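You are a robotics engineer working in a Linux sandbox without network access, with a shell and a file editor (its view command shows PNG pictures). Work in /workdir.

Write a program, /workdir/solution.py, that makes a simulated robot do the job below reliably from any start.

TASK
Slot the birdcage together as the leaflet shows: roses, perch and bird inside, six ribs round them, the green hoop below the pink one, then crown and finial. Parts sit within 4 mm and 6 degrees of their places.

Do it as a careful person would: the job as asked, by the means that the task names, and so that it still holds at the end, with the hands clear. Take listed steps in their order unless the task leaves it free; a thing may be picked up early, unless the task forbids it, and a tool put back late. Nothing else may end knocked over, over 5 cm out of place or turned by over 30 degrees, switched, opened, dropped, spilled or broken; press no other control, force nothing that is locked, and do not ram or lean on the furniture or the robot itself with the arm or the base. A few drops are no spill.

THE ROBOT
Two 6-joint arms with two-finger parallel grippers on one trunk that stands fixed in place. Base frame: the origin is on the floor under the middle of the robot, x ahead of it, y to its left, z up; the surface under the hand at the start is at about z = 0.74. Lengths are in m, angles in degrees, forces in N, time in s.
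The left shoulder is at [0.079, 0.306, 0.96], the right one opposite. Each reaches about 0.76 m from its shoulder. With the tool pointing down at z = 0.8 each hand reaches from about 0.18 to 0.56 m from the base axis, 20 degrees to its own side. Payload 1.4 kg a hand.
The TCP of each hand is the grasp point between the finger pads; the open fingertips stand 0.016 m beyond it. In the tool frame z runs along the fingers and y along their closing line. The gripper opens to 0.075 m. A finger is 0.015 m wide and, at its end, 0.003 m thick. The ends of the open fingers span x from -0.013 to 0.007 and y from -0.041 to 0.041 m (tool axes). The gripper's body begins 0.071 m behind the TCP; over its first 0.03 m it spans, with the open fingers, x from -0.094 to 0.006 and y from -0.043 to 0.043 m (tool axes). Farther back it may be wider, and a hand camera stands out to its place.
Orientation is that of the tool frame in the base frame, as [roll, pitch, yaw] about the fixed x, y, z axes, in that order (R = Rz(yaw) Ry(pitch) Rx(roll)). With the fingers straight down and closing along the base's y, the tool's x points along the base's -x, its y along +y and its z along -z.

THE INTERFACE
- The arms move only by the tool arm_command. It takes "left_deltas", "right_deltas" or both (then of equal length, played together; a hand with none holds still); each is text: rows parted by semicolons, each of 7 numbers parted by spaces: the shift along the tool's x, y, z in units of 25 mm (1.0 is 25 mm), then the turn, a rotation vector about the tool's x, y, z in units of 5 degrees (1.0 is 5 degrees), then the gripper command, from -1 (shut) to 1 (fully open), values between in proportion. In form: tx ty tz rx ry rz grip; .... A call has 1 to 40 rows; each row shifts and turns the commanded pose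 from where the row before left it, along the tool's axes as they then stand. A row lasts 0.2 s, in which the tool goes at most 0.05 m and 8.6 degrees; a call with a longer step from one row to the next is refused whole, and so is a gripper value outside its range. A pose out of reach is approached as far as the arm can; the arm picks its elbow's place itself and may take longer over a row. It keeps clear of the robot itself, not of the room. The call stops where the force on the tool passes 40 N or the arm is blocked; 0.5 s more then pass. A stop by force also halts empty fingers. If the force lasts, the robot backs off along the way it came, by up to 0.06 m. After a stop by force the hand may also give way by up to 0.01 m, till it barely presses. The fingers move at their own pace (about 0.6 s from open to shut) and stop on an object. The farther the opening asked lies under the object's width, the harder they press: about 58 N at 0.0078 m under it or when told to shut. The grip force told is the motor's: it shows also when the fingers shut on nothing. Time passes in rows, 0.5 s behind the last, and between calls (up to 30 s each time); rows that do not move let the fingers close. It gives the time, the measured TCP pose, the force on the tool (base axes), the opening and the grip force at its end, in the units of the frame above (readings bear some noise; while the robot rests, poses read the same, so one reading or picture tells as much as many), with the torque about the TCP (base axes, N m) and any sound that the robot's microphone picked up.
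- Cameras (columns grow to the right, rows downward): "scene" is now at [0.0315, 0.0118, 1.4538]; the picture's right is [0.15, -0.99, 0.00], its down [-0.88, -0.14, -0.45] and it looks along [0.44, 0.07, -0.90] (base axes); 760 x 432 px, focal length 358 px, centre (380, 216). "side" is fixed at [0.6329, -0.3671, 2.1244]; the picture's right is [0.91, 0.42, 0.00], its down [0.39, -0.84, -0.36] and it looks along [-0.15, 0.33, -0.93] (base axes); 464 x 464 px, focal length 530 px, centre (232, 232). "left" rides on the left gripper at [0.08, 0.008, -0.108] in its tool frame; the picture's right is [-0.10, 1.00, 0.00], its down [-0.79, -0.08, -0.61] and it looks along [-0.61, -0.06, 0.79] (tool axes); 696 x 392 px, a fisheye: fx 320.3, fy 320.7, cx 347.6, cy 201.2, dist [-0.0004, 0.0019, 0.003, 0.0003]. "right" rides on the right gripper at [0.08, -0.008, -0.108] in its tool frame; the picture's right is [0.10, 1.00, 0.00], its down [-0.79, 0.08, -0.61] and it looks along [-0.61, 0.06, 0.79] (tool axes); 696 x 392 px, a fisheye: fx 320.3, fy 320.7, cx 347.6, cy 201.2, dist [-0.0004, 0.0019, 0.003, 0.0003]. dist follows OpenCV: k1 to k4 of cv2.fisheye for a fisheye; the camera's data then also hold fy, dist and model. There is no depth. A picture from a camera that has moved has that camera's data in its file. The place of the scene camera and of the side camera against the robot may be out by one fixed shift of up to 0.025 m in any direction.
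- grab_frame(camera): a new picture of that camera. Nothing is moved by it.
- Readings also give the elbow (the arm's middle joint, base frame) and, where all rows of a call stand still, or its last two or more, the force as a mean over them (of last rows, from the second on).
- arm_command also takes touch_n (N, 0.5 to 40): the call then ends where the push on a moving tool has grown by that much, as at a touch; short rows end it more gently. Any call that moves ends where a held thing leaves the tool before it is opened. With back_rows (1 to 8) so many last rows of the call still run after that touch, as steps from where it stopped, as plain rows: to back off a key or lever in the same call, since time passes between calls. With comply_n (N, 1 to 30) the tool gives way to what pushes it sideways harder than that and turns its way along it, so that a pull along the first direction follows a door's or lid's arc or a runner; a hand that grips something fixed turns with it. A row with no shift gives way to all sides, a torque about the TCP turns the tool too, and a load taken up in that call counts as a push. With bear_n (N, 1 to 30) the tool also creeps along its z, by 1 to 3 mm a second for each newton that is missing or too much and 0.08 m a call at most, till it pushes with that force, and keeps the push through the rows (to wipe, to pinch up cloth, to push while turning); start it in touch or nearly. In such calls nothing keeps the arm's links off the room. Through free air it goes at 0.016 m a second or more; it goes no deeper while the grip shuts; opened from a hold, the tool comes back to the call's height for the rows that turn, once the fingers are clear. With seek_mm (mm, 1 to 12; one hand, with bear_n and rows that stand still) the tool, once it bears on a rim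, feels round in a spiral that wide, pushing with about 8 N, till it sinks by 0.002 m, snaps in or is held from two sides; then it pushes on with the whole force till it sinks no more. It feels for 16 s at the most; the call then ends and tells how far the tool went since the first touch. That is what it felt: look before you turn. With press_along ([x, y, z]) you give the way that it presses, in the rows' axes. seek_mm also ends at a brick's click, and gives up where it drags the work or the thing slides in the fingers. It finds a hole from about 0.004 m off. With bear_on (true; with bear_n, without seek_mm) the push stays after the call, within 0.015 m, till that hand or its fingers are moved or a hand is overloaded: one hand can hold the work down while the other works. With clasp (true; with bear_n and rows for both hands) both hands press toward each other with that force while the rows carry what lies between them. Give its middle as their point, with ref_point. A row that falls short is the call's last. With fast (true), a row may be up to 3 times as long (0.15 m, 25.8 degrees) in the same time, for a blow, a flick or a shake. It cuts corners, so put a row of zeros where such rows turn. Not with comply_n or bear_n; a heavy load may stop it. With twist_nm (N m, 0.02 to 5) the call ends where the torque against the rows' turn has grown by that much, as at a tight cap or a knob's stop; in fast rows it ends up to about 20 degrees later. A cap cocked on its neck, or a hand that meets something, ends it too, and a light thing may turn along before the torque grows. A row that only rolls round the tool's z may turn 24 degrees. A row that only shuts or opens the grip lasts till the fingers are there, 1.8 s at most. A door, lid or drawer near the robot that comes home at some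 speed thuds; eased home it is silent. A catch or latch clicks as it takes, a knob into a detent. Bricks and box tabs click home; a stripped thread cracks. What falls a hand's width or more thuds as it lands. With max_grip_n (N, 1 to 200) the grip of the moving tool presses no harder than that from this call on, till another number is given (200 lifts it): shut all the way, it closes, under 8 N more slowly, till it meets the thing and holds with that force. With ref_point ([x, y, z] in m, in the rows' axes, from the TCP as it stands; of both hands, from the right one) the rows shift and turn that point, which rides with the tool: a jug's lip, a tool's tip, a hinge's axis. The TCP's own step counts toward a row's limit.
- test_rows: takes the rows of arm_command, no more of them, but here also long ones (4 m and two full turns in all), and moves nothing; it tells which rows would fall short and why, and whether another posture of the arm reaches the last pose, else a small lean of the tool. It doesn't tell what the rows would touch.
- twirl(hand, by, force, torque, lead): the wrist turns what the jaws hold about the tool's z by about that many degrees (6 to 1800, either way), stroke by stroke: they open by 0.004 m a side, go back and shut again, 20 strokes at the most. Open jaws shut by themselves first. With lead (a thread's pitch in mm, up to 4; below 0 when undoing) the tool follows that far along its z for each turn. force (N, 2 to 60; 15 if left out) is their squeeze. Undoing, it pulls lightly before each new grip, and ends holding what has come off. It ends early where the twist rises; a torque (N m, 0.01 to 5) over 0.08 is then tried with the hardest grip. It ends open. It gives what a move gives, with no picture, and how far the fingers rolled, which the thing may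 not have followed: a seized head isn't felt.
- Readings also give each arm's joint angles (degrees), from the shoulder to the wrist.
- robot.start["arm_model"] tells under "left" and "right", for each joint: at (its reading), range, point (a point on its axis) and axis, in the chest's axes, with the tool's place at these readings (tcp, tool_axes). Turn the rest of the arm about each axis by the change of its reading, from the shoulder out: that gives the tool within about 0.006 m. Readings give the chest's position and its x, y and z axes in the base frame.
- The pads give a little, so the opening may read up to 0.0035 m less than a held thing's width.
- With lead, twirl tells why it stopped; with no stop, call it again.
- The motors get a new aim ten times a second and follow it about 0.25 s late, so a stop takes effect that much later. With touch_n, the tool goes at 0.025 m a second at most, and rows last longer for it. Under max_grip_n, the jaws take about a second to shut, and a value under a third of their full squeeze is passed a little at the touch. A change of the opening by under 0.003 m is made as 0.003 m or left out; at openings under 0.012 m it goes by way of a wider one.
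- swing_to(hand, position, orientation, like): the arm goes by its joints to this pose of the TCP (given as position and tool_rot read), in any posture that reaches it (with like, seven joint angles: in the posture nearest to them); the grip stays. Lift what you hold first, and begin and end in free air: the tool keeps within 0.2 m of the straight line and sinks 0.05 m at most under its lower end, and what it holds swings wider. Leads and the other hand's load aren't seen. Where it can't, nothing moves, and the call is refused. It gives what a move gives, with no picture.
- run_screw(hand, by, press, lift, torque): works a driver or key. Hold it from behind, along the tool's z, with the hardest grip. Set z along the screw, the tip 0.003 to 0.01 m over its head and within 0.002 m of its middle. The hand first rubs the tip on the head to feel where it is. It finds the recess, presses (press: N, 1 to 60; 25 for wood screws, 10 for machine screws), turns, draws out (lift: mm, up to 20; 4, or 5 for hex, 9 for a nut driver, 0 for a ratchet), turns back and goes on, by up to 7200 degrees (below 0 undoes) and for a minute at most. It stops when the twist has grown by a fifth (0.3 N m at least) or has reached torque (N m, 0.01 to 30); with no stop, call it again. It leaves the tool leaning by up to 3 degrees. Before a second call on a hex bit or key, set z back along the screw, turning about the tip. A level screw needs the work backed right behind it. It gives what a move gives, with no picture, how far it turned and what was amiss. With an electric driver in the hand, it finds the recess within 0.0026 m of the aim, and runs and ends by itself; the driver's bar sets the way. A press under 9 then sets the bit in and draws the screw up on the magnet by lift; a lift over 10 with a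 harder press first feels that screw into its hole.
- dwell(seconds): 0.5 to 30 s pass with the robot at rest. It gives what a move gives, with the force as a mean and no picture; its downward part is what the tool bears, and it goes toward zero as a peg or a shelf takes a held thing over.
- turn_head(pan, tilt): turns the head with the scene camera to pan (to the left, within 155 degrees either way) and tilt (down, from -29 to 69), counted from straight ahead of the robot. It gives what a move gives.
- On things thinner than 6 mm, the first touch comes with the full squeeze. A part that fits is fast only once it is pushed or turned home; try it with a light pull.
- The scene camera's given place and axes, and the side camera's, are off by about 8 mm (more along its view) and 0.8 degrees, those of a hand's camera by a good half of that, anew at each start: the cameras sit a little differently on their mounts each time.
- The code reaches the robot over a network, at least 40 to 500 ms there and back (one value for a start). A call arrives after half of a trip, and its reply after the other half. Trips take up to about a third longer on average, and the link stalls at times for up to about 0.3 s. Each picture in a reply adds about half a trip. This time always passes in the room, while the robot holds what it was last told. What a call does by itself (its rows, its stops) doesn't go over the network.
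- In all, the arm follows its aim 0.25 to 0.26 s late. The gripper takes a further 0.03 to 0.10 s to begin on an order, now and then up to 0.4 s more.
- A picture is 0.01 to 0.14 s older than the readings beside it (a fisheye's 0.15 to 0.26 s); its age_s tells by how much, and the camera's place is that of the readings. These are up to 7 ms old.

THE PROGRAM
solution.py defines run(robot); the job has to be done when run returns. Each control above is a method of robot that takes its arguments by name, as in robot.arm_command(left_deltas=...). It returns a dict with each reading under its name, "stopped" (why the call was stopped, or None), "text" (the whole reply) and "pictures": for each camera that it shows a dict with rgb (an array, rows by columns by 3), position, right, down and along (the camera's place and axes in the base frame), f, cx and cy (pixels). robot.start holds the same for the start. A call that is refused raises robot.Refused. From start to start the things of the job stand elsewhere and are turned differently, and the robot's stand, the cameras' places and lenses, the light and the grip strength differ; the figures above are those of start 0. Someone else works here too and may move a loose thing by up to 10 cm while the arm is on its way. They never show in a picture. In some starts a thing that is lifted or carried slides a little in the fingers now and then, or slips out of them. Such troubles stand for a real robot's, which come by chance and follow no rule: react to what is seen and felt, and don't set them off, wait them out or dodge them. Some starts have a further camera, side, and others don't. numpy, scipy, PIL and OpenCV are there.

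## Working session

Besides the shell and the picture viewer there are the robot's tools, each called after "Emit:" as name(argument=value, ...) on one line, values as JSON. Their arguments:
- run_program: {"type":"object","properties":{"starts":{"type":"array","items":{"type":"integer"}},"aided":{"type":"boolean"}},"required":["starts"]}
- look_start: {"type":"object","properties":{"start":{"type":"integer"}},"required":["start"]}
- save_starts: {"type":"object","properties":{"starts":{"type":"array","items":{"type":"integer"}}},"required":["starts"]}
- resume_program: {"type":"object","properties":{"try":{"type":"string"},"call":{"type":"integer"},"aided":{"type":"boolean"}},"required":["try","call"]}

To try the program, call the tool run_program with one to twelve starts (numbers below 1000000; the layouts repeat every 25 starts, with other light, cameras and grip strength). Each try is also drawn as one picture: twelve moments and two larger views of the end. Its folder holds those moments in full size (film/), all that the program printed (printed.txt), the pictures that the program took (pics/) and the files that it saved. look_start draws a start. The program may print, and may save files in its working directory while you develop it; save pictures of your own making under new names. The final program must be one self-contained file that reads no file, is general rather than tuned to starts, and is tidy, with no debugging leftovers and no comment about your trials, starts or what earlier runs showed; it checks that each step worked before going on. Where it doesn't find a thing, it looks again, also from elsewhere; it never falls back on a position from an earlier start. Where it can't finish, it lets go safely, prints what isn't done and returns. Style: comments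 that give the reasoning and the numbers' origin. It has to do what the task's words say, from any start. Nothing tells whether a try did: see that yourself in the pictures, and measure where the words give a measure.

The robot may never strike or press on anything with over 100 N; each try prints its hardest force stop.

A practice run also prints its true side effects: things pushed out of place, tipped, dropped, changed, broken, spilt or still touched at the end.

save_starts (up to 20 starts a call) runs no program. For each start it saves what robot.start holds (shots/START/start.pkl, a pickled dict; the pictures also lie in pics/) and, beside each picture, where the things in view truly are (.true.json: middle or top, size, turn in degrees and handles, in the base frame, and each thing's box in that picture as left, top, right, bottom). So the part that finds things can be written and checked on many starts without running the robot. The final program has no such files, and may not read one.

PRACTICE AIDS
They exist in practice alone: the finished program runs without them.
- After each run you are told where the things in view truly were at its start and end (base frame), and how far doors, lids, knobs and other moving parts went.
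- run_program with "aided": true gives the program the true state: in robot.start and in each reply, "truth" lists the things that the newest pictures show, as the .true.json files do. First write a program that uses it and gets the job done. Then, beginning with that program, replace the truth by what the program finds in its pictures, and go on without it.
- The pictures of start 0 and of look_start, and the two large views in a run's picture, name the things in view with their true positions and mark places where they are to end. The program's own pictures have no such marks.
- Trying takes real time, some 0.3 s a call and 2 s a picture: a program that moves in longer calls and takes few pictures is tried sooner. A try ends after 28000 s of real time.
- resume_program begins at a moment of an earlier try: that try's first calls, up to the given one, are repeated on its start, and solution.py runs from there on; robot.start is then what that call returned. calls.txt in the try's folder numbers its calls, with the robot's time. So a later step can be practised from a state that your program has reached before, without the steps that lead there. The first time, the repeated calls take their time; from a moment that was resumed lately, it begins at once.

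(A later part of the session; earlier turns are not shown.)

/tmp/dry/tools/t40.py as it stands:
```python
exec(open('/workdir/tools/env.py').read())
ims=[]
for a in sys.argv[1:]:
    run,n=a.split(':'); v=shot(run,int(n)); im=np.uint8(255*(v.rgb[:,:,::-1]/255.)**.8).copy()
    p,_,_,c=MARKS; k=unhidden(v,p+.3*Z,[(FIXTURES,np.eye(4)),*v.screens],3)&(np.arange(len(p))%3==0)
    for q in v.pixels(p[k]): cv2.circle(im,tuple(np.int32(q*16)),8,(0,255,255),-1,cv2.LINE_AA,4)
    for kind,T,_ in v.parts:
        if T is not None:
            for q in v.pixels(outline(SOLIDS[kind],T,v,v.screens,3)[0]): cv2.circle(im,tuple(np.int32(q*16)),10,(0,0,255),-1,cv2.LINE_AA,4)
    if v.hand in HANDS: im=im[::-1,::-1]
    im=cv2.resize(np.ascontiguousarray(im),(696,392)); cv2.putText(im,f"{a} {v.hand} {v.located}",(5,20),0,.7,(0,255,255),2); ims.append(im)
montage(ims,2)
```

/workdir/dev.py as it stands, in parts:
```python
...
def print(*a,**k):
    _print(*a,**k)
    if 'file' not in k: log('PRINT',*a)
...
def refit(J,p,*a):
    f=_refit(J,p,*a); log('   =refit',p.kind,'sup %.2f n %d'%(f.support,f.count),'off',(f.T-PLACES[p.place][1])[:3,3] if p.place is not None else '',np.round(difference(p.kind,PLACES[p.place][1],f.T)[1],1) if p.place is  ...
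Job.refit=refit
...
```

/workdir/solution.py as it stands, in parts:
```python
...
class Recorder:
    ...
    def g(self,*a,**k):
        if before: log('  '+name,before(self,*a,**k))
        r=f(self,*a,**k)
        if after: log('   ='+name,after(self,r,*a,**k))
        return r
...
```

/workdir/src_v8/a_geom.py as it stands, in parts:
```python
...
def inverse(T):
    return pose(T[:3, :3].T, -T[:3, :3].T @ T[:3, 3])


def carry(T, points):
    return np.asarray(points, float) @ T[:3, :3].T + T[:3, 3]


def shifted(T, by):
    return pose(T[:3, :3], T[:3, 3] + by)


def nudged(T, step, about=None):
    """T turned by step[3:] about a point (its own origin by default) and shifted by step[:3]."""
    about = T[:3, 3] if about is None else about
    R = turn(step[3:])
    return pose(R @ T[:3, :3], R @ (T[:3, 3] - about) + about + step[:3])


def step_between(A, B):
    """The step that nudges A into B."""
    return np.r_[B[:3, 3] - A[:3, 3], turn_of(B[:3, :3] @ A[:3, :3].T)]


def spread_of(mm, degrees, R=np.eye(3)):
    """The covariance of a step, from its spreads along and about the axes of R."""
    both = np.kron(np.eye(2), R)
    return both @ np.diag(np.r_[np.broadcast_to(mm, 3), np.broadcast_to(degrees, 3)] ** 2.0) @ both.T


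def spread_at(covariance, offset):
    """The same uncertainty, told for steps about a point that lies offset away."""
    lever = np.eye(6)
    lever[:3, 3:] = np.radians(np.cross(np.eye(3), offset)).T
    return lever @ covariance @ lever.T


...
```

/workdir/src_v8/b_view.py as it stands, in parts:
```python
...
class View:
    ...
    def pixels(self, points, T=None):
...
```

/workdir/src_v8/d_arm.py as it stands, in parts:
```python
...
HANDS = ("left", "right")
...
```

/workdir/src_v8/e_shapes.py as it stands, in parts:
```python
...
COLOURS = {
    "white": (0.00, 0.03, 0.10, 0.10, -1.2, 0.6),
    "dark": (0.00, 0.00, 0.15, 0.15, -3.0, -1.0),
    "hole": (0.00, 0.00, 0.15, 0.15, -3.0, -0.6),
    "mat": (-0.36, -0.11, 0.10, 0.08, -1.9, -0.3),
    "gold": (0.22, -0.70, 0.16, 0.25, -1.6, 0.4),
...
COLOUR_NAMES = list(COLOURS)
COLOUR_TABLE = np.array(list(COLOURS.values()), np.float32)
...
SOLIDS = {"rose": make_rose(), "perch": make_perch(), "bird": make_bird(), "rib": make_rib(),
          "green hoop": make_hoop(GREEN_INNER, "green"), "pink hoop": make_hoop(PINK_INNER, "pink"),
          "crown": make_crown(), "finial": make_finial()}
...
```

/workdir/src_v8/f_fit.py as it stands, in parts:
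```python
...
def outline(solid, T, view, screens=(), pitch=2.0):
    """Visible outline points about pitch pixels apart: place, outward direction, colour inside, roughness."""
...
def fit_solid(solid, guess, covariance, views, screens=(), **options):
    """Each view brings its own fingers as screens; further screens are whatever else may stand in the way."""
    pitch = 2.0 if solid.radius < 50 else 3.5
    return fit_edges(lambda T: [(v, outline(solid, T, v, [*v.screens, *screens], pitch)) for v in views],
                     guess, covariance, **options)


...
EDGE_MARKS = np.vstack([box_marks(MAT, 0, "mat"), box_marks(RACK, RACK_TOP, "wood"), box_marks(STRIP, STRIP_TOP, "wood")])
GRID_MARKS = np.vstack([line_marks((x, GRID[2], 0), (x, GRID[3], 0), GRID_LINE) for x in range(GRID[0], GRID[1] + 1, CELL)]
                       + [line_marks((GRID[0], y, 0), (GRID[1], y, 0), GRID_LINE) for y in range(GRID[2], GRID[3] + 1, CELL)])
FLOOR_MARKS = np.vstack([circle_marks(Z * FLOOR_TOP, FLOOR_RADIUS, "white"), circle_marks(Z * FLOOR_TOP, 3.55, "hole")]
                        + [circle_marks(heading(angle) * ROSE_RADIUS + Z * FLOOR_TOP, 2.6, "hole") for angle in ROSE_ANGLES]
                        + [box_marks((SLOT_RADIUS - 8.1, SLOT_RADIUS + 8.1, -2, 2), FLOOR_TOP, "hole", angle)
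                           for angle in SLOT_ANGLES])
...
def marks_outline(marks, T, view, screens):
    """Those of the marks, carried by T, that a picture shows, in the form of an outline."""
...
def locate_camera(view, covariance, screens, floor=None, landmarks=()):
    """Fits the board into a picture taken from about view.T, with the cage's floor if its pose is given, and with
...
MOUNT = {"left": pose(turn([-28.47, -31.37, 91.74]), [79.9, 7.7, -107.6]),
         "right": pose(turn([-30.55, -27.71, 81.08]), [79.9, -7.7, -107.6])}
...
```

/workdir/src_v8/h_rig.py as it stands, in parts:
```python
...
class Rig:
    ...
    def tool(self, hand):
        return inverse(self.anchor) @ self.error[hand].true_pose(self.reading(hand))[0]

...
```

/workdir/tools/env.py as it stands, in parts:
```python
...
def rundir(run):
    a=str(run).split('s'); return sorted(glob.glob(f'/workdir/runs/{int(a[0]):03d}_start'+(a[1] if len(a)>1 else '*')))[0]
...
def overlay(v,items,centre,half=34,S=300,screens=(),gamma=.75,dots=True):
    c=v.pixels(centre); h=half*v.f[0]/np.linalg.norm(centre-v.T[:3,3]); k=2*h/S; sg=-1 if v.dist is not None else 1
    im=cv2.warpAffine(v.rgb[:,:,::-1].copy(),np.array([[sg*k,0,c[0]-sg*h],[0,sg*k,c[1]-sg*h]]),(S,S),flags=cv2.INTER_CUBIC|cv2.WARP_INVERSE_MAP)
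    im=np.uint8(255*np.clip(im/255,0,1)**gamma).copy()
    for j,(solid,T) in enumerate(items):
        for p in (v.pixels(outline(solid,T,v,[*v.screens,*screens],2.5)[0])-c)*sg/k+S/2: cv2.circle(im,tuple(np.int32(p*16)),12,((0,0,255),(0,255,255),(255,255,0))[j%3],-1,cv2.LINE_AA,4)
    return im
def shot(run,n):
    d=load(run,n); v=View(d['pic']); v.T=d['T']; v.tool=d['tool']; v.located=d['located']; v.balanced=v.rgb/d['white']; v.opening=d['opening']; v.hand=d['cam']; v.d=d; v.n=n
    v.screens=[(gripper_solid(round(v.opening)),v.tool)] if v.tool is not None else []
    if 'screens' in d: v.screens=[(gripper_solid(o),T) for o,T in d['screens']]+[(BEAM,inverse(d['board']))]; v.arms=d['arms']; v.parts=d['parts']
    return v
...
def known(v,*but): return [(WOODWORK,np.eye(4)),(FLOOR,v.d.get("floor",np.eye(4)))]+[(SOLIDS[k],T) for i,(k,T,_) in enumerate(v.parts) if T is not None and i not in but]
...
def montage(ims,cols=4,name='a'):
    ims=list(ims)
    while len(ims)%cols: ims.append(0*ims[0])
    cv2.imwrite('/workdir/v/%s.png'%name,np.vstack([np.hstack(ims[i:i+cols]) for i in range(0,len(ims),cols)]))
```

```bash
cd /workdir && cat tools/t40.py tools/t80.py; grep -c "BOARD MOVED" runs/0{17,21,22}_*/log.txt
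```

```text
exec(open('/workdir/tools/env.py').read())
ims=[]
for a in sys.argv[1:]:
    raw=a.endswith('r'); run,n=a.rstrip('r').split(':'); v=shot(run,int(n)); im=np.uint8(255*(v.rgb[:,:,::-1]/255.)**.8).copy()
    h=v.d['hold']
    for i,(kind,T,_) in enumerate([] if raw else v.parts):
        if h and h[1]==i: T=v.d['screens'][HANDS.index(h[0])][1]@h[2]
        if T is not None:
            for q in v.pixels(outline(SOLIDS[kind],T,v,v.screens,4)[0]): cv2.circle(im,tuple(np.int32(q*16)),8,(0,0,255),-1,cv2.LINE_AA,4)
    if v.hand in HANDS: im=im[::-1,::-1]
    im=cv2.resize(np.ascontiguousarray(im),(696,392)); cv2.putText(im,f"{a} {v.hand} {v.located}",(5,20),0,.7,(0,255,255),2); ims.append(im)
montage(ims,2)
# joints of calls a..b
exec(open('/workdir/tools/env.py').read())
C=calls(sys.argv[1]); a,b=int(sys.argv[2]),int(sys.argv[3])
for i in range(a-1,b):
    n,k,r=C[i]
    if n!='arm_command': continue
    h='left' if 'left_deltas' in k else 'right'; T=read_pose(r,h); q,reach=joints_for(h,T)
    print(i+1,h[0],k[h+'_deltas'].count(';')+1,T[:3,3].round(),th(T),'q',np.array(r[h+'_joint angles']),'ik',q.round(),'reach %.0f'%reach,'elbow',(np.array(r[h+'_elbow'])*1000).round(),'F',np.array(r[h+'_wrist_force']).round(),(r['stopped'] or '')[:60],[v for x,v in r.items() if 'reach' in x])
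runs/017_start27/log.txt:0
runs/017_start31/log.txt:0
runs/017_start33/log.txt:0
runs/017_start41/log.txt:0
runs/017_start46/log.txt:0
runs/017_start47/log.txt:0
runs/017_start49/log.txt:0
runs/017_start53/log.txt:0
runs/021_start35/log.txt:0
runs/021_start67/log.txt:0
runs/021_start69/log.txt:0
runs/021_start76/log.txt:0
runs/022_start35/log.txt:8
runs/022_start69/log.txt:0
runs/022_start76/log.txt:0
runs/022_start94/log.txt:0
```

```bash
cd /workdir && export OMP_NUM_THREADS=1 OPENBLAS_NUM_THREADS=1; python tools/t40.py 22s35:5 22s35:22 22s35:23 22s35:30 22s35:36 22s35:54; cat > tools/t88.py <<'E'
# relocates shots from several starts; prints support and pose against what the run took. usage: t88.py RUN n..
exec(open('/workdir/tools/env.py').read())
run=sys.argv[1]
for n in map(int,sys.argv[2:]):
    v=shot(run,n); T0=v.T.copy(); F=v.d['floor']; out=[]
    for d in ([0,0],[10,0],[-10,0],[0,10],[0,-10],[20,0],[-20,0]):
        v.T=shifted(T0,np.r_[d,0]); f=locate_camera(v,spread_of(5,.8),known(v),F); out.append('%s %.2f/%d'%(step_between(T0,f.T)[:3].round(0),f.support,f.count))
    print(n,v.hand[0],v.located,'q',np.array(v.d['read'][v.hand+'_joint angles']).round(),'\n   ',*out)
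E
python tools/t88.py 22s35 5 22 23 24 30 33 36 54 80 105
```

```text
5 l True q [  2.  20.   0. 162. -72.  88.  -2.] 
    [-1.  0.  0.] 0.62/120 [ 6.  1. -2.] 0.61/96 [-8.  3.  3.] 0.63/132 [-3.  5.  1.] 0.63/123 [-3. -9.  1.] 0.75/122 [14.  3. -5.] 0.65/86 [-21.  -2.   7.] 0.80/151
22 l True q [ -0.   9.   0. 134.  -3.  86.  -5.] 
    [0. 0. 0.] 0.71/573 [-0. -0.  0.] 0.68/546 [-0. -0.  0.] 0.70/595 [-0. -0.  0.] 0.71/552 [-0. -0.  0.] 0.68/593 [0. 0. 0.] 0.67/517 [-0. -0.  0.] 0.67/606
23 l True q [  0.  15.   0. 125.  -0.  87.  -4.] 
    [ 0. -0. -0.] 0.77/449 [ 0.  0. -1.] 0.74/424 [ 0. -0. -0.] 0.74/467 [ 0.  0. -0.] 0.73/429 [ 0. -0. -0.] 0.72/471 [ 0.  0. -1.] 0.68/402 [ 0. -0. -0.] 0.68/498
24 l True q [ 10.  17.   0. 148. -38.  96.   1.] 
    [-0.  0.  0.] 0.80/446 [-0.  0.  0.] 0.78/428 [-0.  0.  0.] 0.79/464 [-0.  0.  0.] 0.78/440 [-0.  0.  0.] 0.78/446 [-0. -0.  0.] 0.78/417 [-0.  0.  0.] 0.74/482
30 l True q [-18.   0.   0.  96.  81.  84. -21.] 
    [1. 0. 0.] 0.75/949 [1. 0. 1.] 0.76/925 [1. 1. 0.] 0.74/965 [1. 1. 1.] 0.75/915 [1. 0. 0.] 0.74/978 [1. 1. 1.] 0.75/884 [1. 1. 0.] 0.74/951
33 l True q [ 13.  51.   0.  75.  38.  59. -52.] 
    [-0.  0. -0.] 0.72/854 [-0.  0. -0.] 0.69/827 [-0.  0.  0.] 0.71/882 [-0.  0.  0.] 0.70/867 [-0.  0. -0.] 0.72/834 [-0.  0. -0.] 0.69/780 [-0.  0.  0.] 0.70/899
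36 l True q [ 53.  52.   0. 114. -54.  83. -96.] 
    [0. 0. 0.] 0.70/613 [ 0. -0.  0.] 0.69/665 [ 0.  0. -0.] 0.69/548 [-0. -0.  0.] 0.73/698 [ 0.  0. -0.] 0.67/610 [-0. -0.  0.] 0.67/692 [-7.  1.  0.] 0.36/518
54 l True q [31. 58.  0. 46. 49. 96.  9.] 
    [ 1. -0.  1.] 0.65/714 [ 1. -0.  1.] 0.70/635 [ 1. -0.  0.] 0.62/784 [ 1. -0.  0.] 0.66/725 [ 1. -0.  1.] 0.66/697 [ 3. -3. -4.] 0.61/605 [ 1. -0.  0.] 0.60/820
80 l True q [-18.  -2.   0. 100.  78.  82. -21.] 
    [ 7.  5. -2.] 0.78/855 [ 7.  5. -3.] 0.78/837 [ 7.  5. -3.] 0.75/858 [ 7.  4. -3.] 0.75/806 [ 7.  5. -3.] 0.74/883 [ 7.  5. -3.] 0.78/806 [ 7.  5. -3.] 0.74/858
105 l True q [ 50.  76.   0.  28.  69. 113. -96.] 
    [ 0. -0. -0.] 0.79/1157 [ 0. -0. -0.] 0.72/1269 [-0. -0.  0.] 0.80/1055 [ 0. -0. -0.] 0.79/1216 [ 0. -0. -0.] 0.73/1106 [ 0. -0. -0.] 0.66/1350 [-0. -0.  0.] 0.79/957
```

View /workdir/v/a.png

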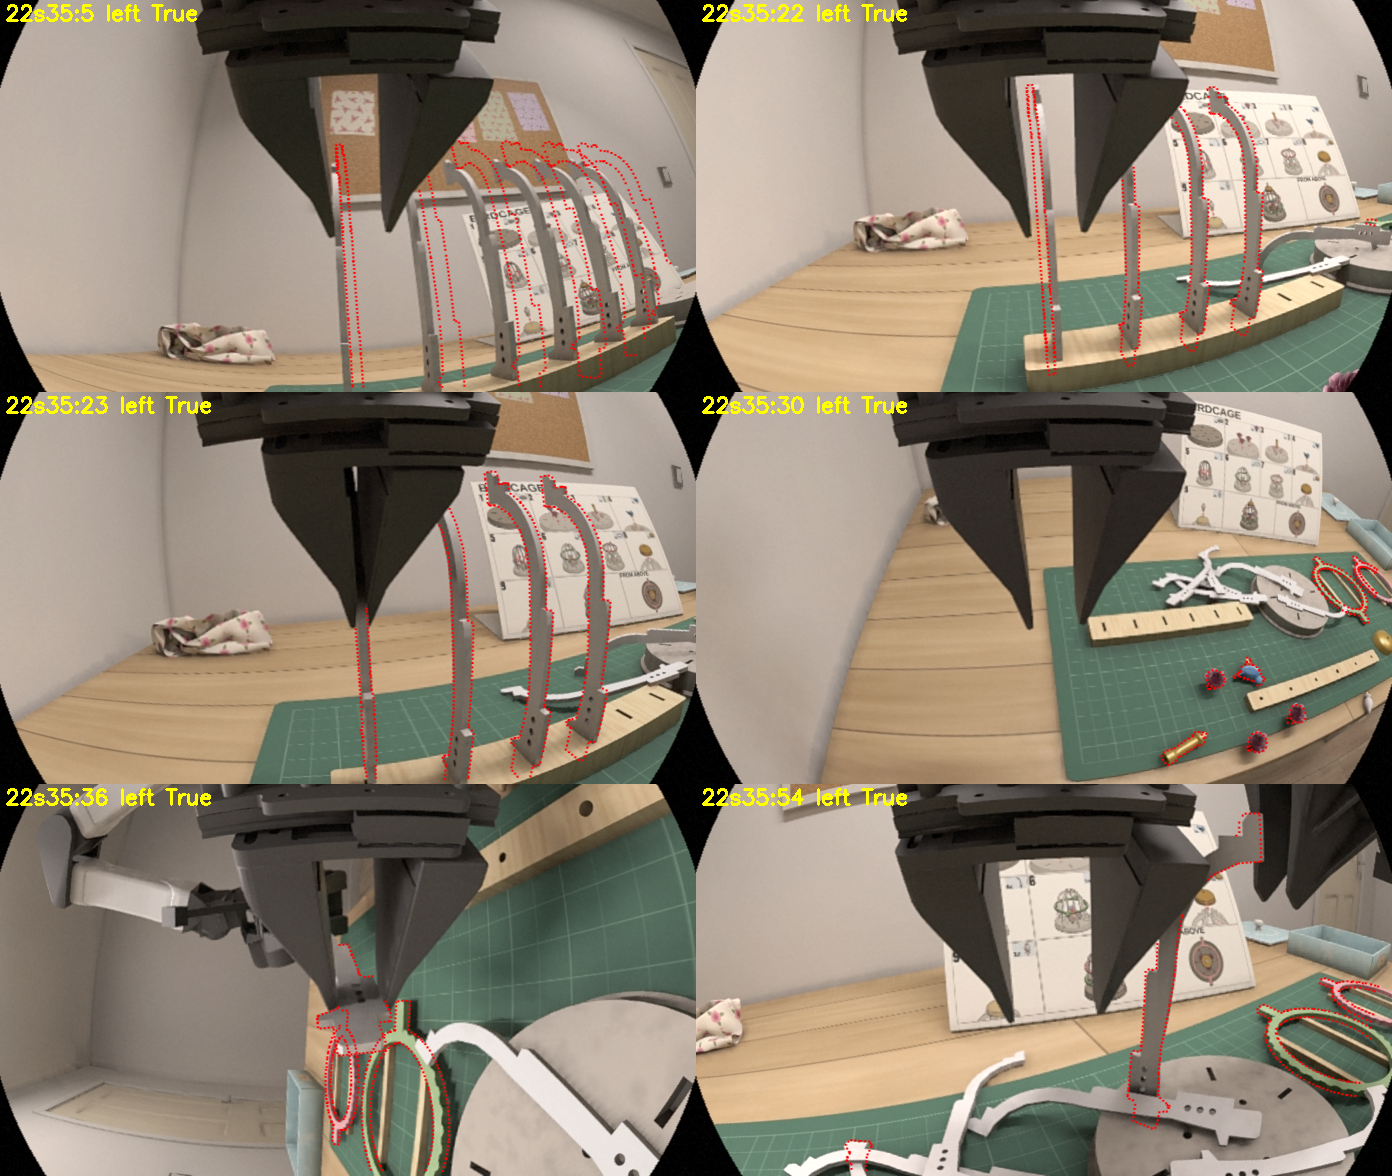

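```bash
cd /workdir && export OMP_NUM_THREADS=1 OPENBLAS_NUM_THREADS=1; cat > tools/t89.py <<'E'
# thin views: how far the located pose depends on the guess
exec(open('/workdir/tools/env.py').read())
for run in sys.argv[1:]:
    out=[]; tot=0
    for f in sorted(glob.glob(rundir(run)+'/shot*.pkl')):
        n=int(f[-7:-4]); v=shot(run,n)
        if v.hand not in HANDS: continue
        tot+=1; F=v.d['floor']; K=known(v)
        c=[len(marks_outline(m,T,v,K)[0]) for m,T in ((GRID_MARKS,np.eye(4)),(EDGE_MARKS,np.eye(4)),(FLOOR_MARKS,F))]
        if not 70<sum(c)<300: continue
        T0=v.T.copy(); res=[]
        for d in ([0,0],[6,0],[-6,0],[0,6],[0,-6]):
            v.T=shifted(T0,np.r_[d,0]); g=locate_camera(v,spread_of(4,.6),K,F); res.append((carry(g.T@inverse(MOUNT[v.hand]),Z*7),g))
        p=np.array([r[0] for r in res]); g=res[0][1]
        out.append('%d%s%s %s sup %.2f scatter %.1f sd %.1f'%(n,v.hand[0],'' if v.located else '!',c,g.support,np.linalg.norm(p-p[0],axis=1).max(),np.sqrt(np.trace(g.covariance[:3,:3]))))
    print(run,tot,' | '.join(out),flush=True)
E
(timeout 500 python tools/t89.py 22s94 21s67 17s46 > /tmp/a.txt 2>&1) & (timeout 500 python tools/t89.py 17s27 17s31 22s35 22s76 > /tmp/b.txt 2>&1); wait; cat /tmp/a.txt /tmp/b.txt | cut -c1-2200
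```

```text
22s94 223 36r [84, 57, 115] sup 0.86 scatter 0.1 sd 0.7 | 70l [43, 69, 0] sup 0.68 scatter 1.9 sd 3.4 | 98r [123, 78, 88] sup 0.83 scatter 0.2 sd 1.0 | 165l [158, 105, 35] sup 0.79 scatter 0.3 sd 1.6 | 169l [135, 90, 41] sup 0.74 scatter 0.4 sd 1.7 | 171l [134, 89, 41] sup 0.74 scatter 0.7 sd 1.7 | 177l [73, 87, 13] sup 0.74 scatter 0.9 sd 2.6 | 179l [73, 70, 13] sup 0.78 scatter 1.3 sd 2.8 | 181l [60, 83, 13] sup 0.76 scatter 0.9 sd 2.7 | 183l [68, 79, 13] sup 0.69 scatter 0.8 sd 2.7 | 185l [60, 81, 13] sup 0.72 scatter 1.2 sd 2.7 | 189l [144, 56, 0] sup 0.76 scatter 1.2 sd 2.9 | 191l [151, 54, 0] sup 0.74 scatter 1.1 sd 2.9 | 193l [142, 54, 0] sup 0.75 scatter 1.3 sd 2.9 | 195l [136, 54, 0] sup 0.77 scatter 1.2 sd 2.9 | 197l [138, 54, 0] sup 0.79 scatter 1.4 sd 2.9 | 199l [146, 53, 0] sup 0.73 scatter 1.2 sd 3.0 | 201l [144, 54, 0] sup 0.74 scatter 1.3 sd 3.0 | 203l [141, 56, 0] sup 0.75 scatter 1.2 sd 2.9 | 206l [220, 59, 0] sup 0.82 scatter 1.3 sd 2.6 | 207r [114, 91, 0] sup 0.79 scatter 1.3 sd 3.1 | 209r [120, 89, 0] sup 0.76 scatter 1.2 sd 3.1 | 211r [113, 85, 0] sup 0.79 scatter 1.4 sd 3.2 | 212l [207, 57, 0] sup 0.81 scatter 1.3 sd 2.8 | 214r [97, 94, 1] sup 0.74 scatter 1.6 sd 3.5 | 216r [94, 93, 1] sup 0.74 scatter 1.9 sd 3.5 | 218r [97, 92, 1] sup 0.77 scatter 1.5 sd 3.4 | 220r [91, 93, 1] sup 0.75 scatter 1.9 sd 3.5 | 222r [91, 95, 1] sup 0.75 scatter 1.8 sd 3.5
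21s67 218 40l [60, 19, 130] sup 0.76 scatter 0.2 sd 0.8 | 44l [105, 42, 151] sup 0.80 scatter 0.1 sd 0.6 | 74l [35, 62, 0] sup 0.63 scatter 2.1 sd 3.8 | 100r [140, 73, 76] sup 0.81 scatter 0.1 sd 1.1 | 102r [108, 69, 78] sup 0.82 scatter 0.3 sd 1.2 | 104r [109, 73, 88] sup 0.83 scatter 0.3 sd 1.0 | 110r [42, 201, 19] sup 0.82 scatter 0.9 sd 2.1 | 111r [15, 51, 9] sup 0.79 scatter 1.7 sd 3.0 | 112r [34, 117, 20] sup 0.63 scatter 1.5 sd 2.9 | 114r [30, 83, 24] sup 0.72 scatter 1.3 sd 2.7 | 116r [77, 89, 67] sup 0.84 scatter 0.6 sd 1.5 | 118r [66, 96, 53] sup 0.83 scatter 0.4 sd 1.7 | 165l [125, 128, 36] sup 0.80 scatter 0.4 sd 1.3 | 166r [146, 117, 30] sup 0.84 scatter 0.3 sd 1.5 | 167l [124, 131, 41] sup 0.79 scatter 0.6 sd 1.3 | 170r [150, 105, 23] sup 0.83 scatter 0.5 sd 1.6 | 172r [129, 81, 36] sup 0.79 scatter 0.5 sd 1.5 | 174r [158, 94, 37] sup 0.80 scatter 0.3 sd 1.4 | 178l [148, 102, 22] sup 0.73 scatter 0.7 sd 2.0 | 180l [127, 85, 22] sup 0.68 scatter 0.6 sd 2.3 | 182l [103, 90, 17] sup 0.68 scatter 0.7 sd 2.3 | 184l [110, 88, 15] sup 0.67 scatter 0.6 sd 2.3 | 186l [121, 101, 13] sup 0.69 scatter 0.6 sd 2.1 | 197r [161, 105, 0] sup 0.77 scatter 0.5 sd 2.6 | 199r [157, 102, 0] sup 0.79 scatter 0.7 sd 2.6 | 201r [158, 99, 0] sup 0.80 scatter 0.8 sd 2.6 | 203r [161, 103, 0] sup 0.80 scatter 0.9 sd 2.6 | 205r [159, 101, 0] sup 0.79 scatter 0.8 sd 2.6 | 207r [160, 99, 0] sup 0.79 scatter 0.9 sd 2.6 | 210l [192, 54, 0] sup 0.80 scatter 0.9 sd 2.2 | 211r [116, 88, 0] sup 0.78 scatter 1.0 sd 3.0 | 212l [197, 53, 0] sup 0.78 scatter 1.0 sd 2.2 | 213r [122, 90, 0] sup 0.77 scatter 1.4 sd 2.9 | 214l [201, 53, 0] sup 0.74 scatter 0.8 sd 2.0 | 215r [115, 84, 0] sup 0.81 scatter 1.4 sd 3.0 | 216l [199, 55, 0] sup 0.75 scatter 0.6 sd 2.0 | 217r [120, 87, 0] sup 0.77 scatter 1.2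 sd 3.0 | 218l [196, 59, 0] sup 0.72 scatter 0.8 sd 2.2 | 219r [119, 91, 0] sup 0.77 scatter 1.1 sd 2.9
17s46 265 43l [73, 60, 161] sup 0.70 scatter 4.1 sd 0.7 | 47l [121, 46, 99] sup 0.87 scatter 0.1 sd 0.6 | 234r [35, 28, 43] sup 0.89 scatter 2.4 sd 2.9 | 236r [22, 31, 47] sup 0.81 scatter 1.4 sd 2.7 | 238r [0, 22, 94] sup 0.77 scatter 5.9 sd 1.2 | 240r [25, 36, 87] sup 0.78 scatter 0.3 sd 1.3
17s27 206 38l [63, 29, 129] sup 0.75 scatter 0.2 sd 0.8 | 42l [95, 44, 111] sup 0.86 scatter 0.2 sd 0.8 | 90r [27, 82, 0] sup 0.94 scatter 1.1 sd 2.8 | 93r! [12, 64, 0] sup 0.93 scatter 3.3 sd 4.2 | 153l [160, 100, 34] sup 0.78 scatter 0.4 sd 1.6 | 157l [131, 85, 40] sup 0.74 scatter 0.3 sd 1.7 | 159l [131, 85, 41] sup 0.73 scatter 0.4 sd 1.7 | 161l [142, 86, 40] sup 0.71 scatter 0.3 sd 1.7 | 163l [151, 102, 40] sup 0.76 scatter 0.5 sd 1.6 | 169l [142, 83, 32] sup 0.71 scatter 0.9 sd 2.0 | 171l [118, 94, 29] sup 0.73 scatter 0.8 sd 1.9 | 173l [123, 94, 18] sup 0.70 scatter 0.5 sd 2.0 | 175l [120, 96, 18] sup 0.70 scatter 0.3 sd 2.0 | 177l [128, 95, 17] sup 0.67 scatter 0.5 sd 2.0 | 179l [137, 103, 17] sup 0.69 scatter 0.4 sd 1.8 | 183l [51, 49, 0] sup 0.73 scatter 1.9 sd 3.9 | 185l [52, 49, 0] sup 0.73 scatter 2.2 sd 4.0 | 187l [54, 51, 0] sup 0.69 scatter 1.8 sd 3.9 | 189l [51, 50, 0] sup 0.73 scatter 1.9 sd 4.0 | 191l [45, 51, 0] sup 0.78 scatter 1.8 sd 4.0 | 193l [51, 50, 0] sup 0.72 scatter 1.8 sd 4.0 | 196l [160, 48, 0] sup 0.80 scatter 1.1 sd 2.5 | 198l [174, 52, 0] sup 0.74 scatter 1.1 sd 2.3 | 200l [182, 54, 0] sup 0.70 scatter 0.9 sd 2.1 | 202l [178, 60, 0] sup 0.70 scatter 0.8 sd 2.2 | 204l [168, 62, 0] sup 0.71 scatter 1.4 sd 2.3
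17s31 282 43r [106, 25, 6] sup 0.88 scatter 0.1 sd 0.4 | 54l [139, 82, 58] sup 0.77 scatter 0.2 sd 1.4 | 56l [144, 84, 59] sup 0.77 scatter 0.2 sd 1.4 | 58l [134, 81, 57] sup 0.78 scatter 0.2 sd 1.4 | 60l [135, 83, 58] sup 0.78 scatter 0.2 sd 1.4 | 92r [34, 33, 64] sup 0.76 scatter 1.2 sd 2.1 | 94r [13, 33, 59] sup 0.81 scatter 4.5 sd 2.6 | 96r [2, 28, 138] sup 0.82 scatter 0.9 sd 1.3 | 98r [24, 33, 118] sup 0.82 scatter 0.4 sd 1.2 | 231l [161, 101, 33] sup 0.70 scatter 0.3 sd 1.6 | 236r [18, 254, 13] sup 0.89 scatter 8.5 sd 1.0 | 237l [140, 88, 41] sup 0.65 scatter 0.2 sd 1.6 | 238r [20, 256, 16] sup 0.85 scatter 7.0 sd 0.9 | 239l [140, 87, 41] sup 0.67 scatter 0.4 sd 1.6 | 240r [32, 250, 1] sup 0.93 scatter 1.9 sd 2.3 | 241l [136, 88, 42] sup 0.68 scatter 0.3 sd 1.6 | 242r [33, 251, 1] sup 0.92 scatter 1.6 sd 2.2 | 262l [122, 74, 0] sup 0.72 scatter 1.9 sd 3.1 | 275l [46, 51, 0] sup 0.69 scatter 1.9 sd 4.0 | 277l [49, 49, 0] sup 0.68 scatter 2.3 sd 4.0 | 279l [45, 49, 0] sup 0.67 scatter 2.1 sd 4.1 | 281l [50, 52, 0] sup 0.69 scatter 2.1 sd 3.9 | 283l [46, 49, 0] sup 0.69 scatter 2.1 sd 4.0 | 285l [46, 49, 0] sup 0.68 scatter 1.7 sd 4.0
22s35 245 5l [9, 109, 2] sup 0.62 scatter 7.9 sd 3.9 | 62l [173, 120, 0] sup 0.82 scatter 0.2 sd 1.4 | 65l [154, 120, 0] sup 0.87 scatter 0.6 sd 1.5 | 175r [54, 128, 0] sup 0.81 scatter 2.4 sd 2.5 | 176r [55, 143, 0] sup 0.77 scatter 1.1 sd 2.5 | 239r [92, 114, 0] sup 0.75 scatter 1.1 sd 2.5 | 241r [46, 94, 0] sup 0.78 scatter 4.8 sd 3.6 | 243r [25, 70, 0] sup 0.82 scatter 5.3 sd 4.8 | 249r [31, 90, 13] sup 0.85 scatter 4.0 sd 3.8
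22s76 186 
```

```bash
cd /workdir && grep -nE "FILL|PRINT|CAGE|BOARD|SHORT|NOT LOC" runs/022_start94/log.txt | cut -c1-150; n=$(grep -n "PRINT Trying" runs/022_start94/log.txt | head -1 | cut -d: -f1); sed -n "$((n-22)),$((n+40))p" runs/022_start94/log.txt | cut -c1-170
```

```text
9:   45 FILL 0 rose t=8
48:  244 FILL 1 rose t=64
88:  408 FILL 2 rose t=113
125:  575 FILL 3 perch t=163
165:  771 FILL 4 bird t=215
237: 1090 FILL 5 rib t=311
294: 1397      #185 shot 72 l NOMAT NOT LOCATED 
308: 1460      #196 shot 78 l NOMAT NOT LOCATED 
324: 1541 FILL 6 rib t=424
331: 1575      #209 shot 84 r NOMAT NOT LOCATED 
336: 1603      #213 shot 85 r NOMAT NOT LOCATED 
343: 1662      #216 shot 86 r NOMAT NOT LOCATED 
348: 1686      #220 shot 88 r NOMAT NOT LOCATED 
405: 2055 FILL 7 rib t=535
493: 2567 FILL 8 rib t=647
531: 2770 FILL 9 rib t=692
569: 2991 FILL 10 rib t=740
608: 3194 FILL 11 green hoop t=783
655: 3501 FILL 12 pink hoop t=845
696: 3727 FILL 13 crown t=893
750: 4071 FILL 14 finial t=949
785: 4333 PRINT Trying again, as the finial can't be made out in the fingers
845: 4604 PRINT The birdcage is together.
 4144   pass_on  [state 491] t=969
 4144   insert l w16 @[-1, 1, 14] 40/-16/r-6 open 34 c2.0
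 4161      #492 arm l 10  F [-3.  2. -2.] w 14.8/48N 
 4180      #493 arm r 12  F [-3.  1. -2.] w 72.7/0N 
 4180    =watch True 48/75/r-7 [ -38. -108.  307.]
 4183      #494 shot 206 l  [-0.2  1.5  0.1 -0.   0.1  0.1] 
 4188      #495 shot 207 r  [ 0.2  0.   0.2  0.  -0.   0. ] 
 4188    =measure sup 0.51 dP [-0.3 -0.1  0.7  0.2 -0.8  0. ] tip [-0.4  1.6] h 20.8 lean [-0.5 -0.8]
 4189    =refit crown sup 0.85 n 241 off [ 0.9  0.2 -0.6] 0.40
 4202      #496 arm l 3 {'touch_n': 15.0} F [-2.  2. -1.] w 14.8/48N 
 4205      #497 shot 208 l  [ 0.2  0.4  0.3 -0.  -0.1  0. ] 
 4209      #498 shot 209 r  [ 0.2 -0.3 -0.1 -0.   0.  -0. ] 
 4210    =measure sup 0.49 dP [-0.  -0.  -0.1  0.1 -0.1  0. ] tip [0.4 0.2] h 11.5 lean [-0.4 -0.2]
 4211    =refit crown sup 0.85 n 237 off [ 0.6  0.2 -0.4] 0.50
 4211   push 11.36
 4248      #499 arm l 14  F [ 2. -1.  2.] w 14.8/48N 
 4262      #500 arm l 2  F [ 2. -1.  4.] w 14.8/49N 
 4268      #501 shot 210 l  [-0.6 -0.6  0.2 -0.1  0.  -0.1] 
 4278      #502 shot 211 r  [ 0.  -0.  -0.1  0.   0.   0. ] 
 4280    =measure sup 0.49 dP [0. 0. 0. 0. 0. 0.] tip [ 5.4 -4. ] h 0.7 lean [-1.2 -1.4]
 4280    =refit crown sup 0.82 n 220 off [ 5.5 -3.5 -0.6] 0.70
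 4333      #503 arm l 6  F [-3.  2. -2.] w 14.8/49N 
 4333 PRINT Trying again, as the finial can't be made out in the fingers
 4333   pass_on  [state 503] t=996
 4336      #504 shot 212 l  [-0.4 -0.4  0.  -0.   0.  -0.1] 
 4337    =measure sup 0.49 dP [ 0.  -0.  -0.   0.1  0.   0. ] tip [ 0.9 -1.1] h 25.1 lean [-1.1 -1.2]
 4337   insert l w16 @[-1, 2, 14] 39/-46/r-6 open 34 c2.3
 4351      #505 arm l 6  F [ 3. -2.  0.] w 14.8/48N 
 4362      #506 arm r 2  F [ 3. -0.  2.] w 72.7/0N 
 4362    =watch True 48/75/r-7 [ -47. -166.  328.]
 4365      #507 shot 213 l  [-0.   0.2 -0.6  0.1  0.   0. ] 
 4370      #508 shot 214 r  [ 0.9 -0.9 -0.2 -0.1  0.  -0.2] 
 4371    =measure sup 0.54 dP [ 0.4 -0.  -0.4  0.2  0.8 -0.1] tip [0.1 1.3] h 16.4 lean [0.3 0.7]
 4372    =refit crown sup 0.87 n 234 off [ 2.  -0.9 -0.6] 0.40
 4383      #509 arm l 2 {'touch_n': 15.0} F [ 3. -2.  1.] w 14.8/48N 
 4388      #510 arm l 1  F [ 1. -0.  0.] w 14.8/48N 
 4391      #511 shot 215 l  [ 0.3  0.4  0.1 -0.  -0.   0.1] 
 4395      #512 shot 216 r  [ 0.1 -0.2 -0.   0.   0.  -0. ] 
 4396    =measure sup 0.53 dP [-0.2 -0.1  0.3  0.1  0.1  0.1] tip [0.9 0.1] h 11.0 lean [ 0.1 -0. ]
 4397    =refit crown sup 0.85 n 226 off [ 1.8 -1.1 -0.5] 0.40
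 4397   push 10.90
 4439      #513 arm l 14  F [ 4. -2.  1.] w 14.8/48N 
 4449      #514 arm l 2  F [-2.  1.  0.] w 14.8/48N 
 4455      #515 shot 217 l  [-0.  -0.4  0.6 -0.1 -0.1 -0. ] 
 4466      #516 shot 218 r  [ 0.1 -0.1  0.   0.  -0.  -0. ] 
 4467    =measure sup 0.45 dP [ 0.2 -0.  -0.2  0.   1.4  0.1] tip [ 2.8 -1.4] h 0.6 lean [0.6 0.2]
 4467    =refit crown sup 0.85 n 208 off [ 5.1 -2.5 -0.5] 0.70
 4503      #517 arm l 4  F [ 2. -2.  2.] w 14.8/48N 
 4510      #518 shot 219 l  [-0.2 -0.1 -0.3  0.   0.  -0. ] 
 4521      #519 shot 220 r  [ 0.1 -0.1 -0.   0.  -0.  -0. ] 
 4521    =measure sup 0.42 dP [ 0.  -0.  -0.   0.   0.3  0.1] tip [-4.2  2.1] h 1.0 lean [0.8 0.3]
 4522    =refit crown sup 0.85 n 207 off [ 1.2 -0.7 -0.7] 0.40
 4545      #520 arm l 1 {'max_grip_n': 200} F [0. 0. 0.] w 33.5/0N 
 4550      #521 arm l 4  F [ 1. -1. -0.] w 33.5/0N 
 4552      #522 shot 221 l  [-0.2  0.4 -0.7  0.1  0.1  0.1] 
 4555      #523 shot 222 r  [ 0. -0.  0.  0.  0. -0.] 
 4555    =refit finial sup 0.73 n 120 off  [  2.   -0.9 201.1] tilt 1.2 yaw -0.3
 4555    =verify finial off [1.1 1.2]
 4555   audit  [state 523] t=1027
 4562      #524 arm l 4  F [-3.  2. -2.] w 33.5/0N 
 4562    =watch True 24/-31/r-4 [-63.  25. 226.]
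 4565      #525 shot 223 l  [ 0.4 -1.2  1.  -0.1 -0.1 -0.2] 
 4572      #526 arm r 5  F [ 0. -0.  0.] w 72.7/0N 
```

```bash
cd /workdir && export OMP_NUM_THREADS=1 OPENBLAS_NUM_THREADS=1; cat > tools/t90.py <<'E'
# close-ups of the held part with its believed outline. usage: t90.py RUN n..
exec(open('/workdir/tools/env.py').read())
run=sys.argv[1]; ims=[]
for n in map(int,sys.argv[2:]):
    v=shot(run,n); hand,i,P=v.d['hold']; T=v.d['screens'][HANDS.index(hand)][1]@P; kind=v.parts[i][0]; S=SOLIDS[kind]; K=known(v,i)
    f=fit_solid(S,T,spread_of(1.2,2),[v],K,swell=.6); print(n,v.hand[0],'sup %.2f n %d'%(f.support,f.count),step_between(T,f.T).round(1))
    im=overlay(v,[(S,T)],carry(T,S.middle),38,330,K); cv2.putText(im,'%d %.2f'%(n,f.support),(5,20),0,.7,(0,255,255),2); ims.append(im)
montage(ims,4)
E
python tools/t90.py 22s94 208 209 210 211 215 216 217 218
```

```text
208 l sup 0.47 n 91 [-0.6  0.2  0.3 -0.3 -0.5 -0. ]
209 r sup 0.66 n 22 [-0.  -0.3 -0.6  0.3  0.2  0. ]
210 l sup 0.24 n 78 [-0.6  0.2  0.2  0.   0.2  0. ]
211 r sup 0.54 n 13 [ 0.  -0.1 -0.2  0.  -0.2  0. ]
215 l sup 0.48 n 94 [-0.3  0.4  0.2 -0.5 -0.3 -0. ]
216 r sup 0.86 n 27 [ 0.4 -0.2 -0.2  0.3  0.7 -0. ]
217 l sup 0.41 n 78 [-0.3  0.3  0.1 -0.   0.1  0. ]
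218 r sup 0.95 n 14 [-0.  -0.1 -0.2  0.1  1.1 -0. ]
```

View /workdir/v/a.png

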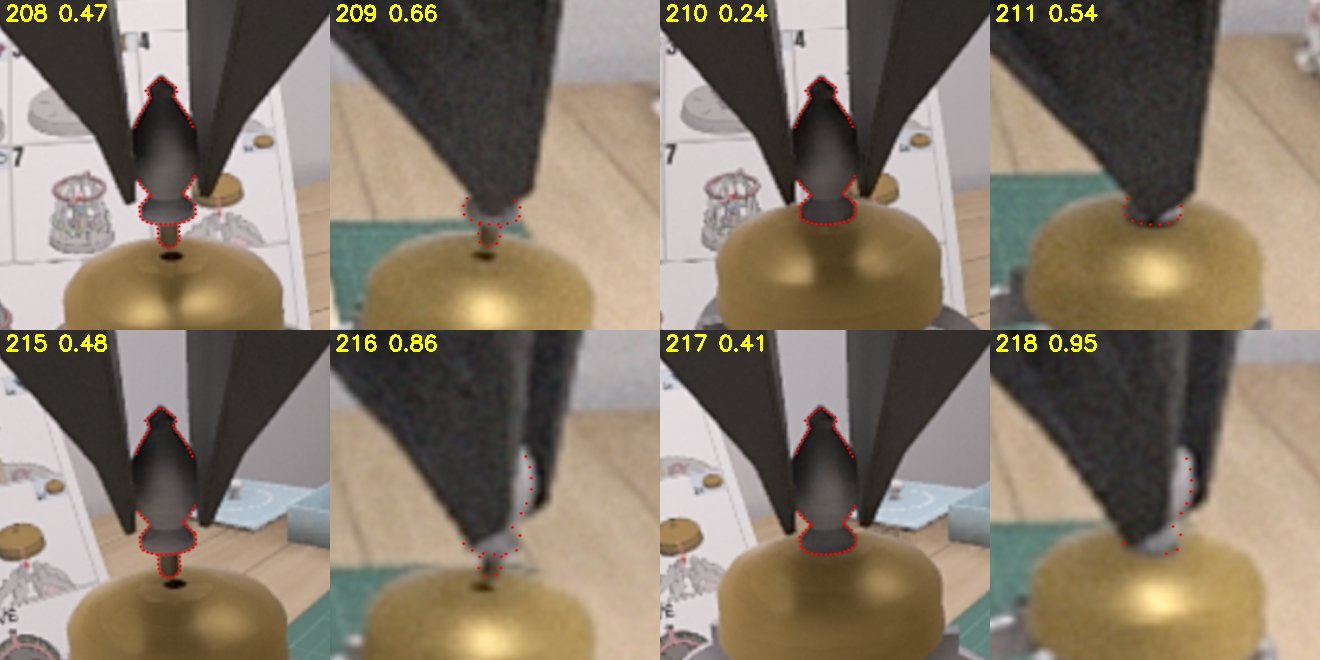

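```bash
cd /workdir && export OMP_NUM_THREADS=1 OPENBLAS_NUM_THREADS=1; sed -n '/^def lathe/,/^WOODWORK/p' src/e_shapes.py | grep -n -i -A4 "finial"; cat > tools/t91.py <<'E'
# the held finial fitted as white and as white-in-shade
exec(open('/workdir/tools/env.py').read())
COLOURS['shaded']=(0,.02,.13,.13,float(sys.argv[1]),.6); COLOUR_NAMES.append('shaded'); COLOUR_TABLE=np.array(list(COLOURS.values()),np.float32)
S0=SOLIDS['finial']; S1=copy.copy(S0); S1.colours=np.full(len(S0.colours),COLOUR_NAMES.index('shaded'))
dice=np.random.default_rng(0)
for run in sys.argv[2:]:
    rows=[]
    for f in sorted(glob.glob(rundir(run)+'/shot*.pkl'))[150:]:
        n=int(f[-7:-4]); v=shot(run,n)
        if not v.d['hold'] or v.parts[v.d['hold'][1]][0]!='finial' or v.hand not in HANDS: continue
        hand,i,P=v.d['hold']; tool=v.d['screens'][HANDS.index(hand)][1]; T=tool@P; K=known(v,i); out=[]
        starts=[T]+[nudged(T,np.r_[tool[:3,:3]@dice.normal(0,[1.5,.5,1.5]),tool[:3,1]*dice.normal(0,5)],carry(tool,Z*7)) for _ in range(4)]
        for S in (S0,S1):
            fs=[fit_solid(S,U,spread_at(spread_of([2,.7,2],[2,6,2],tool[:3,:3]),U[:3,3]-carry(tool,Z*7)),[v],K,swell=.6) for U in starts]
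            px=np.array([v.pixels(carry(g.T,-Z*8)) for g in fs]); out+=[fs[0].support,np.abs(px-px[0]).max(),*px[0]]
        # a wrong pose: pivoted by 40 degrees
        U=nudged(T,np.r_[0,0,0,tool[:3,1]*40],carry(tool,Z*7)); w=[fit_solid(S,U,spread_of(1.2,2),[v],K,swell=.6).support for S in (S0,S1)]
        rows.append('%d%s %.2f>%.2f (wrong %.2f>%.2f) sc %.1f>%.1f d%.1f'%(n,'o' if v.hand==hand else 'w',out[0],out[4],*w,out[1],out[5],np.hypot(out[2]-out[6],out[3]-out[7])))
    print(run,' | '.join(rows),flush=True)
E
(timeout 500 python tools/t91.py -3 22s94 21s67 > /tmp/a.txt 2>&1) & (timeout 500 python tools/t91.py -3 17s27 17s31 > /tmp/b.txt 2>&1); wait; cat /tmp/a.txt /tmp/b.txt | cut -c1-1800
```

```text
40:def make_finial():
41-    return Solid([peg(2.5, 8), (lathe([(0, 6.5), (2, 6.5), (5, 3.5)]), "white"),
42-                  (lathe([(5, 3.5), (8, 6), (12, 7.7), (15, 8), (19, 7.4), (24, 5.2), (28, 2.5)]), "white"),
43-                  (lathe([(28, 2.5), (29.5, 3.6), (32, 0.6)], 12), "white")])
44-
--
81:          "crown": make_crown(), "finial": make_finial()}
82-
83-WOODWORK = Solid([(block(box[:2], box[2:], [0, top]), "wood") for box, top in BATTENS])
22s94 205o 0.65>0.70 (wrong 0.42>0.60) sc 0.1>0.1 d0.1 | 206o 0.50>0.63 (wrong 0.40>0.48) sc 0.1>0.2 d0.2 | 207w 0.63>0.59 (wrong 0.11>0.16) sc 0.5>0.6 d0.2 | 208o 0.48>0.63 (wrong 0.39>0.52) sc 0.3>0.2 d0.3 | 209w 0.63>0.49 (wrong 0.25>0.31) sc 0.7>1.0 d0.7 | 210o 0.24>0.75 (wrong 0.19>0.50) sc 0.6>0.6 d0.1 | 211w 0.57>0.00 (wrong 0.19>0.00) sc 3.8>3.4 d0.3 | 212o 0.48>0.62 (wrong 0.39>0.49) sc 0.3>0.3 d0.2 | 213o 0.51>0.71 (wrong 0.39>0.50) sc 0.3>0.1 d0.1 | 214w 0.92>0.74 (wrong 0.39>0.57) sc 4.9>5.0 d0.2 | 215o 0.48>0.69 (wrong 0.43>0.50) sc 0.4>0.5 d0.1 | 216w 0.86>0.72 (wrong 0.35>0.35) sc 0.3>3.6 d0.0 |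 217o 0.41>0.82 (wrong 0.29>0.61) sc 0.7>0.6 d0.2 | 218w 0.91>0.80 (wrong 0.69>0.75) sc 1.7>1.8 d0.1 | 219o 0.38>0.80 (wrong 0.27>0.50) sc 16.3>0.6 d0.0 | 220w 0.82>0.80 (wrong 0.58>0.63) sc 5.7>5.7 d0.0
21s67 209o 0.53>0.59 (wrong 0.39>0.41) sc 1.5>2.2 d0.1 | 210o 0.66>0.57 (wrong 0.52>0.38) sc 10.3>1.2 d0.1 | 211w 0.91>0.68 (wrong 0.51>0.43) sc 0.6>4.1 d0.0 | 212o 0.67>0.57 (wrong 0.47>0.39) sc 0.1>0.2 d0.0 | 213w 0.84>0.60 (wrong 0.46>0.42) sc 0.2>0.5 d0.1 | 214o 0.47>0.72 (wrong 0.18>0.46) sc 1.3>1.3 d0.3 | 215w 0.92>0.78 (wrong 0.58>0.54) sc 0.5>0.8 d0.0 | 216o 0.44>0.69 (wrong 0.16>0.43) sc 0.3>0.3 d0.3 | 217w 0.95>0.81 (wrong 0.63>0.54) sc 0.3>0.3 d0.1
17s27 195o 0.39>0.38 (wrong 0.32>0.24) sc 10.3>0.3 d0.2 | 196o 0.65>0.48 (wrong 0.53>0.36) sc 0.1>0.2 d0.0 | 197w 0.86>0.71 (wrong 0.63>0.51) sc 0.4>1.6 d0.0 | 198o 0.61>0.53 (wrong 0.51>0.39) sc 0.4>0.6 d0.1 | 199w 0.96>0.68 (wrong 0.64>0.52) sc 0.6>2.4 d0.5 | 200o 0.44>0.66 (wrong 0.33>0.43) sc 0.6>0.6 d0.1 | 201w 0.94>0.81 (wrong 0.73>0.60) sc 0.7>0.8 d0.4 | 202o 0.46>0.66 (wrong 0.29>0.42) sc 8.6>0.5 d0.0 | 203w 0.96>0.85 (wrong 0.61>0.55) sc 0.9>1.0 d0.1
17s31 
```

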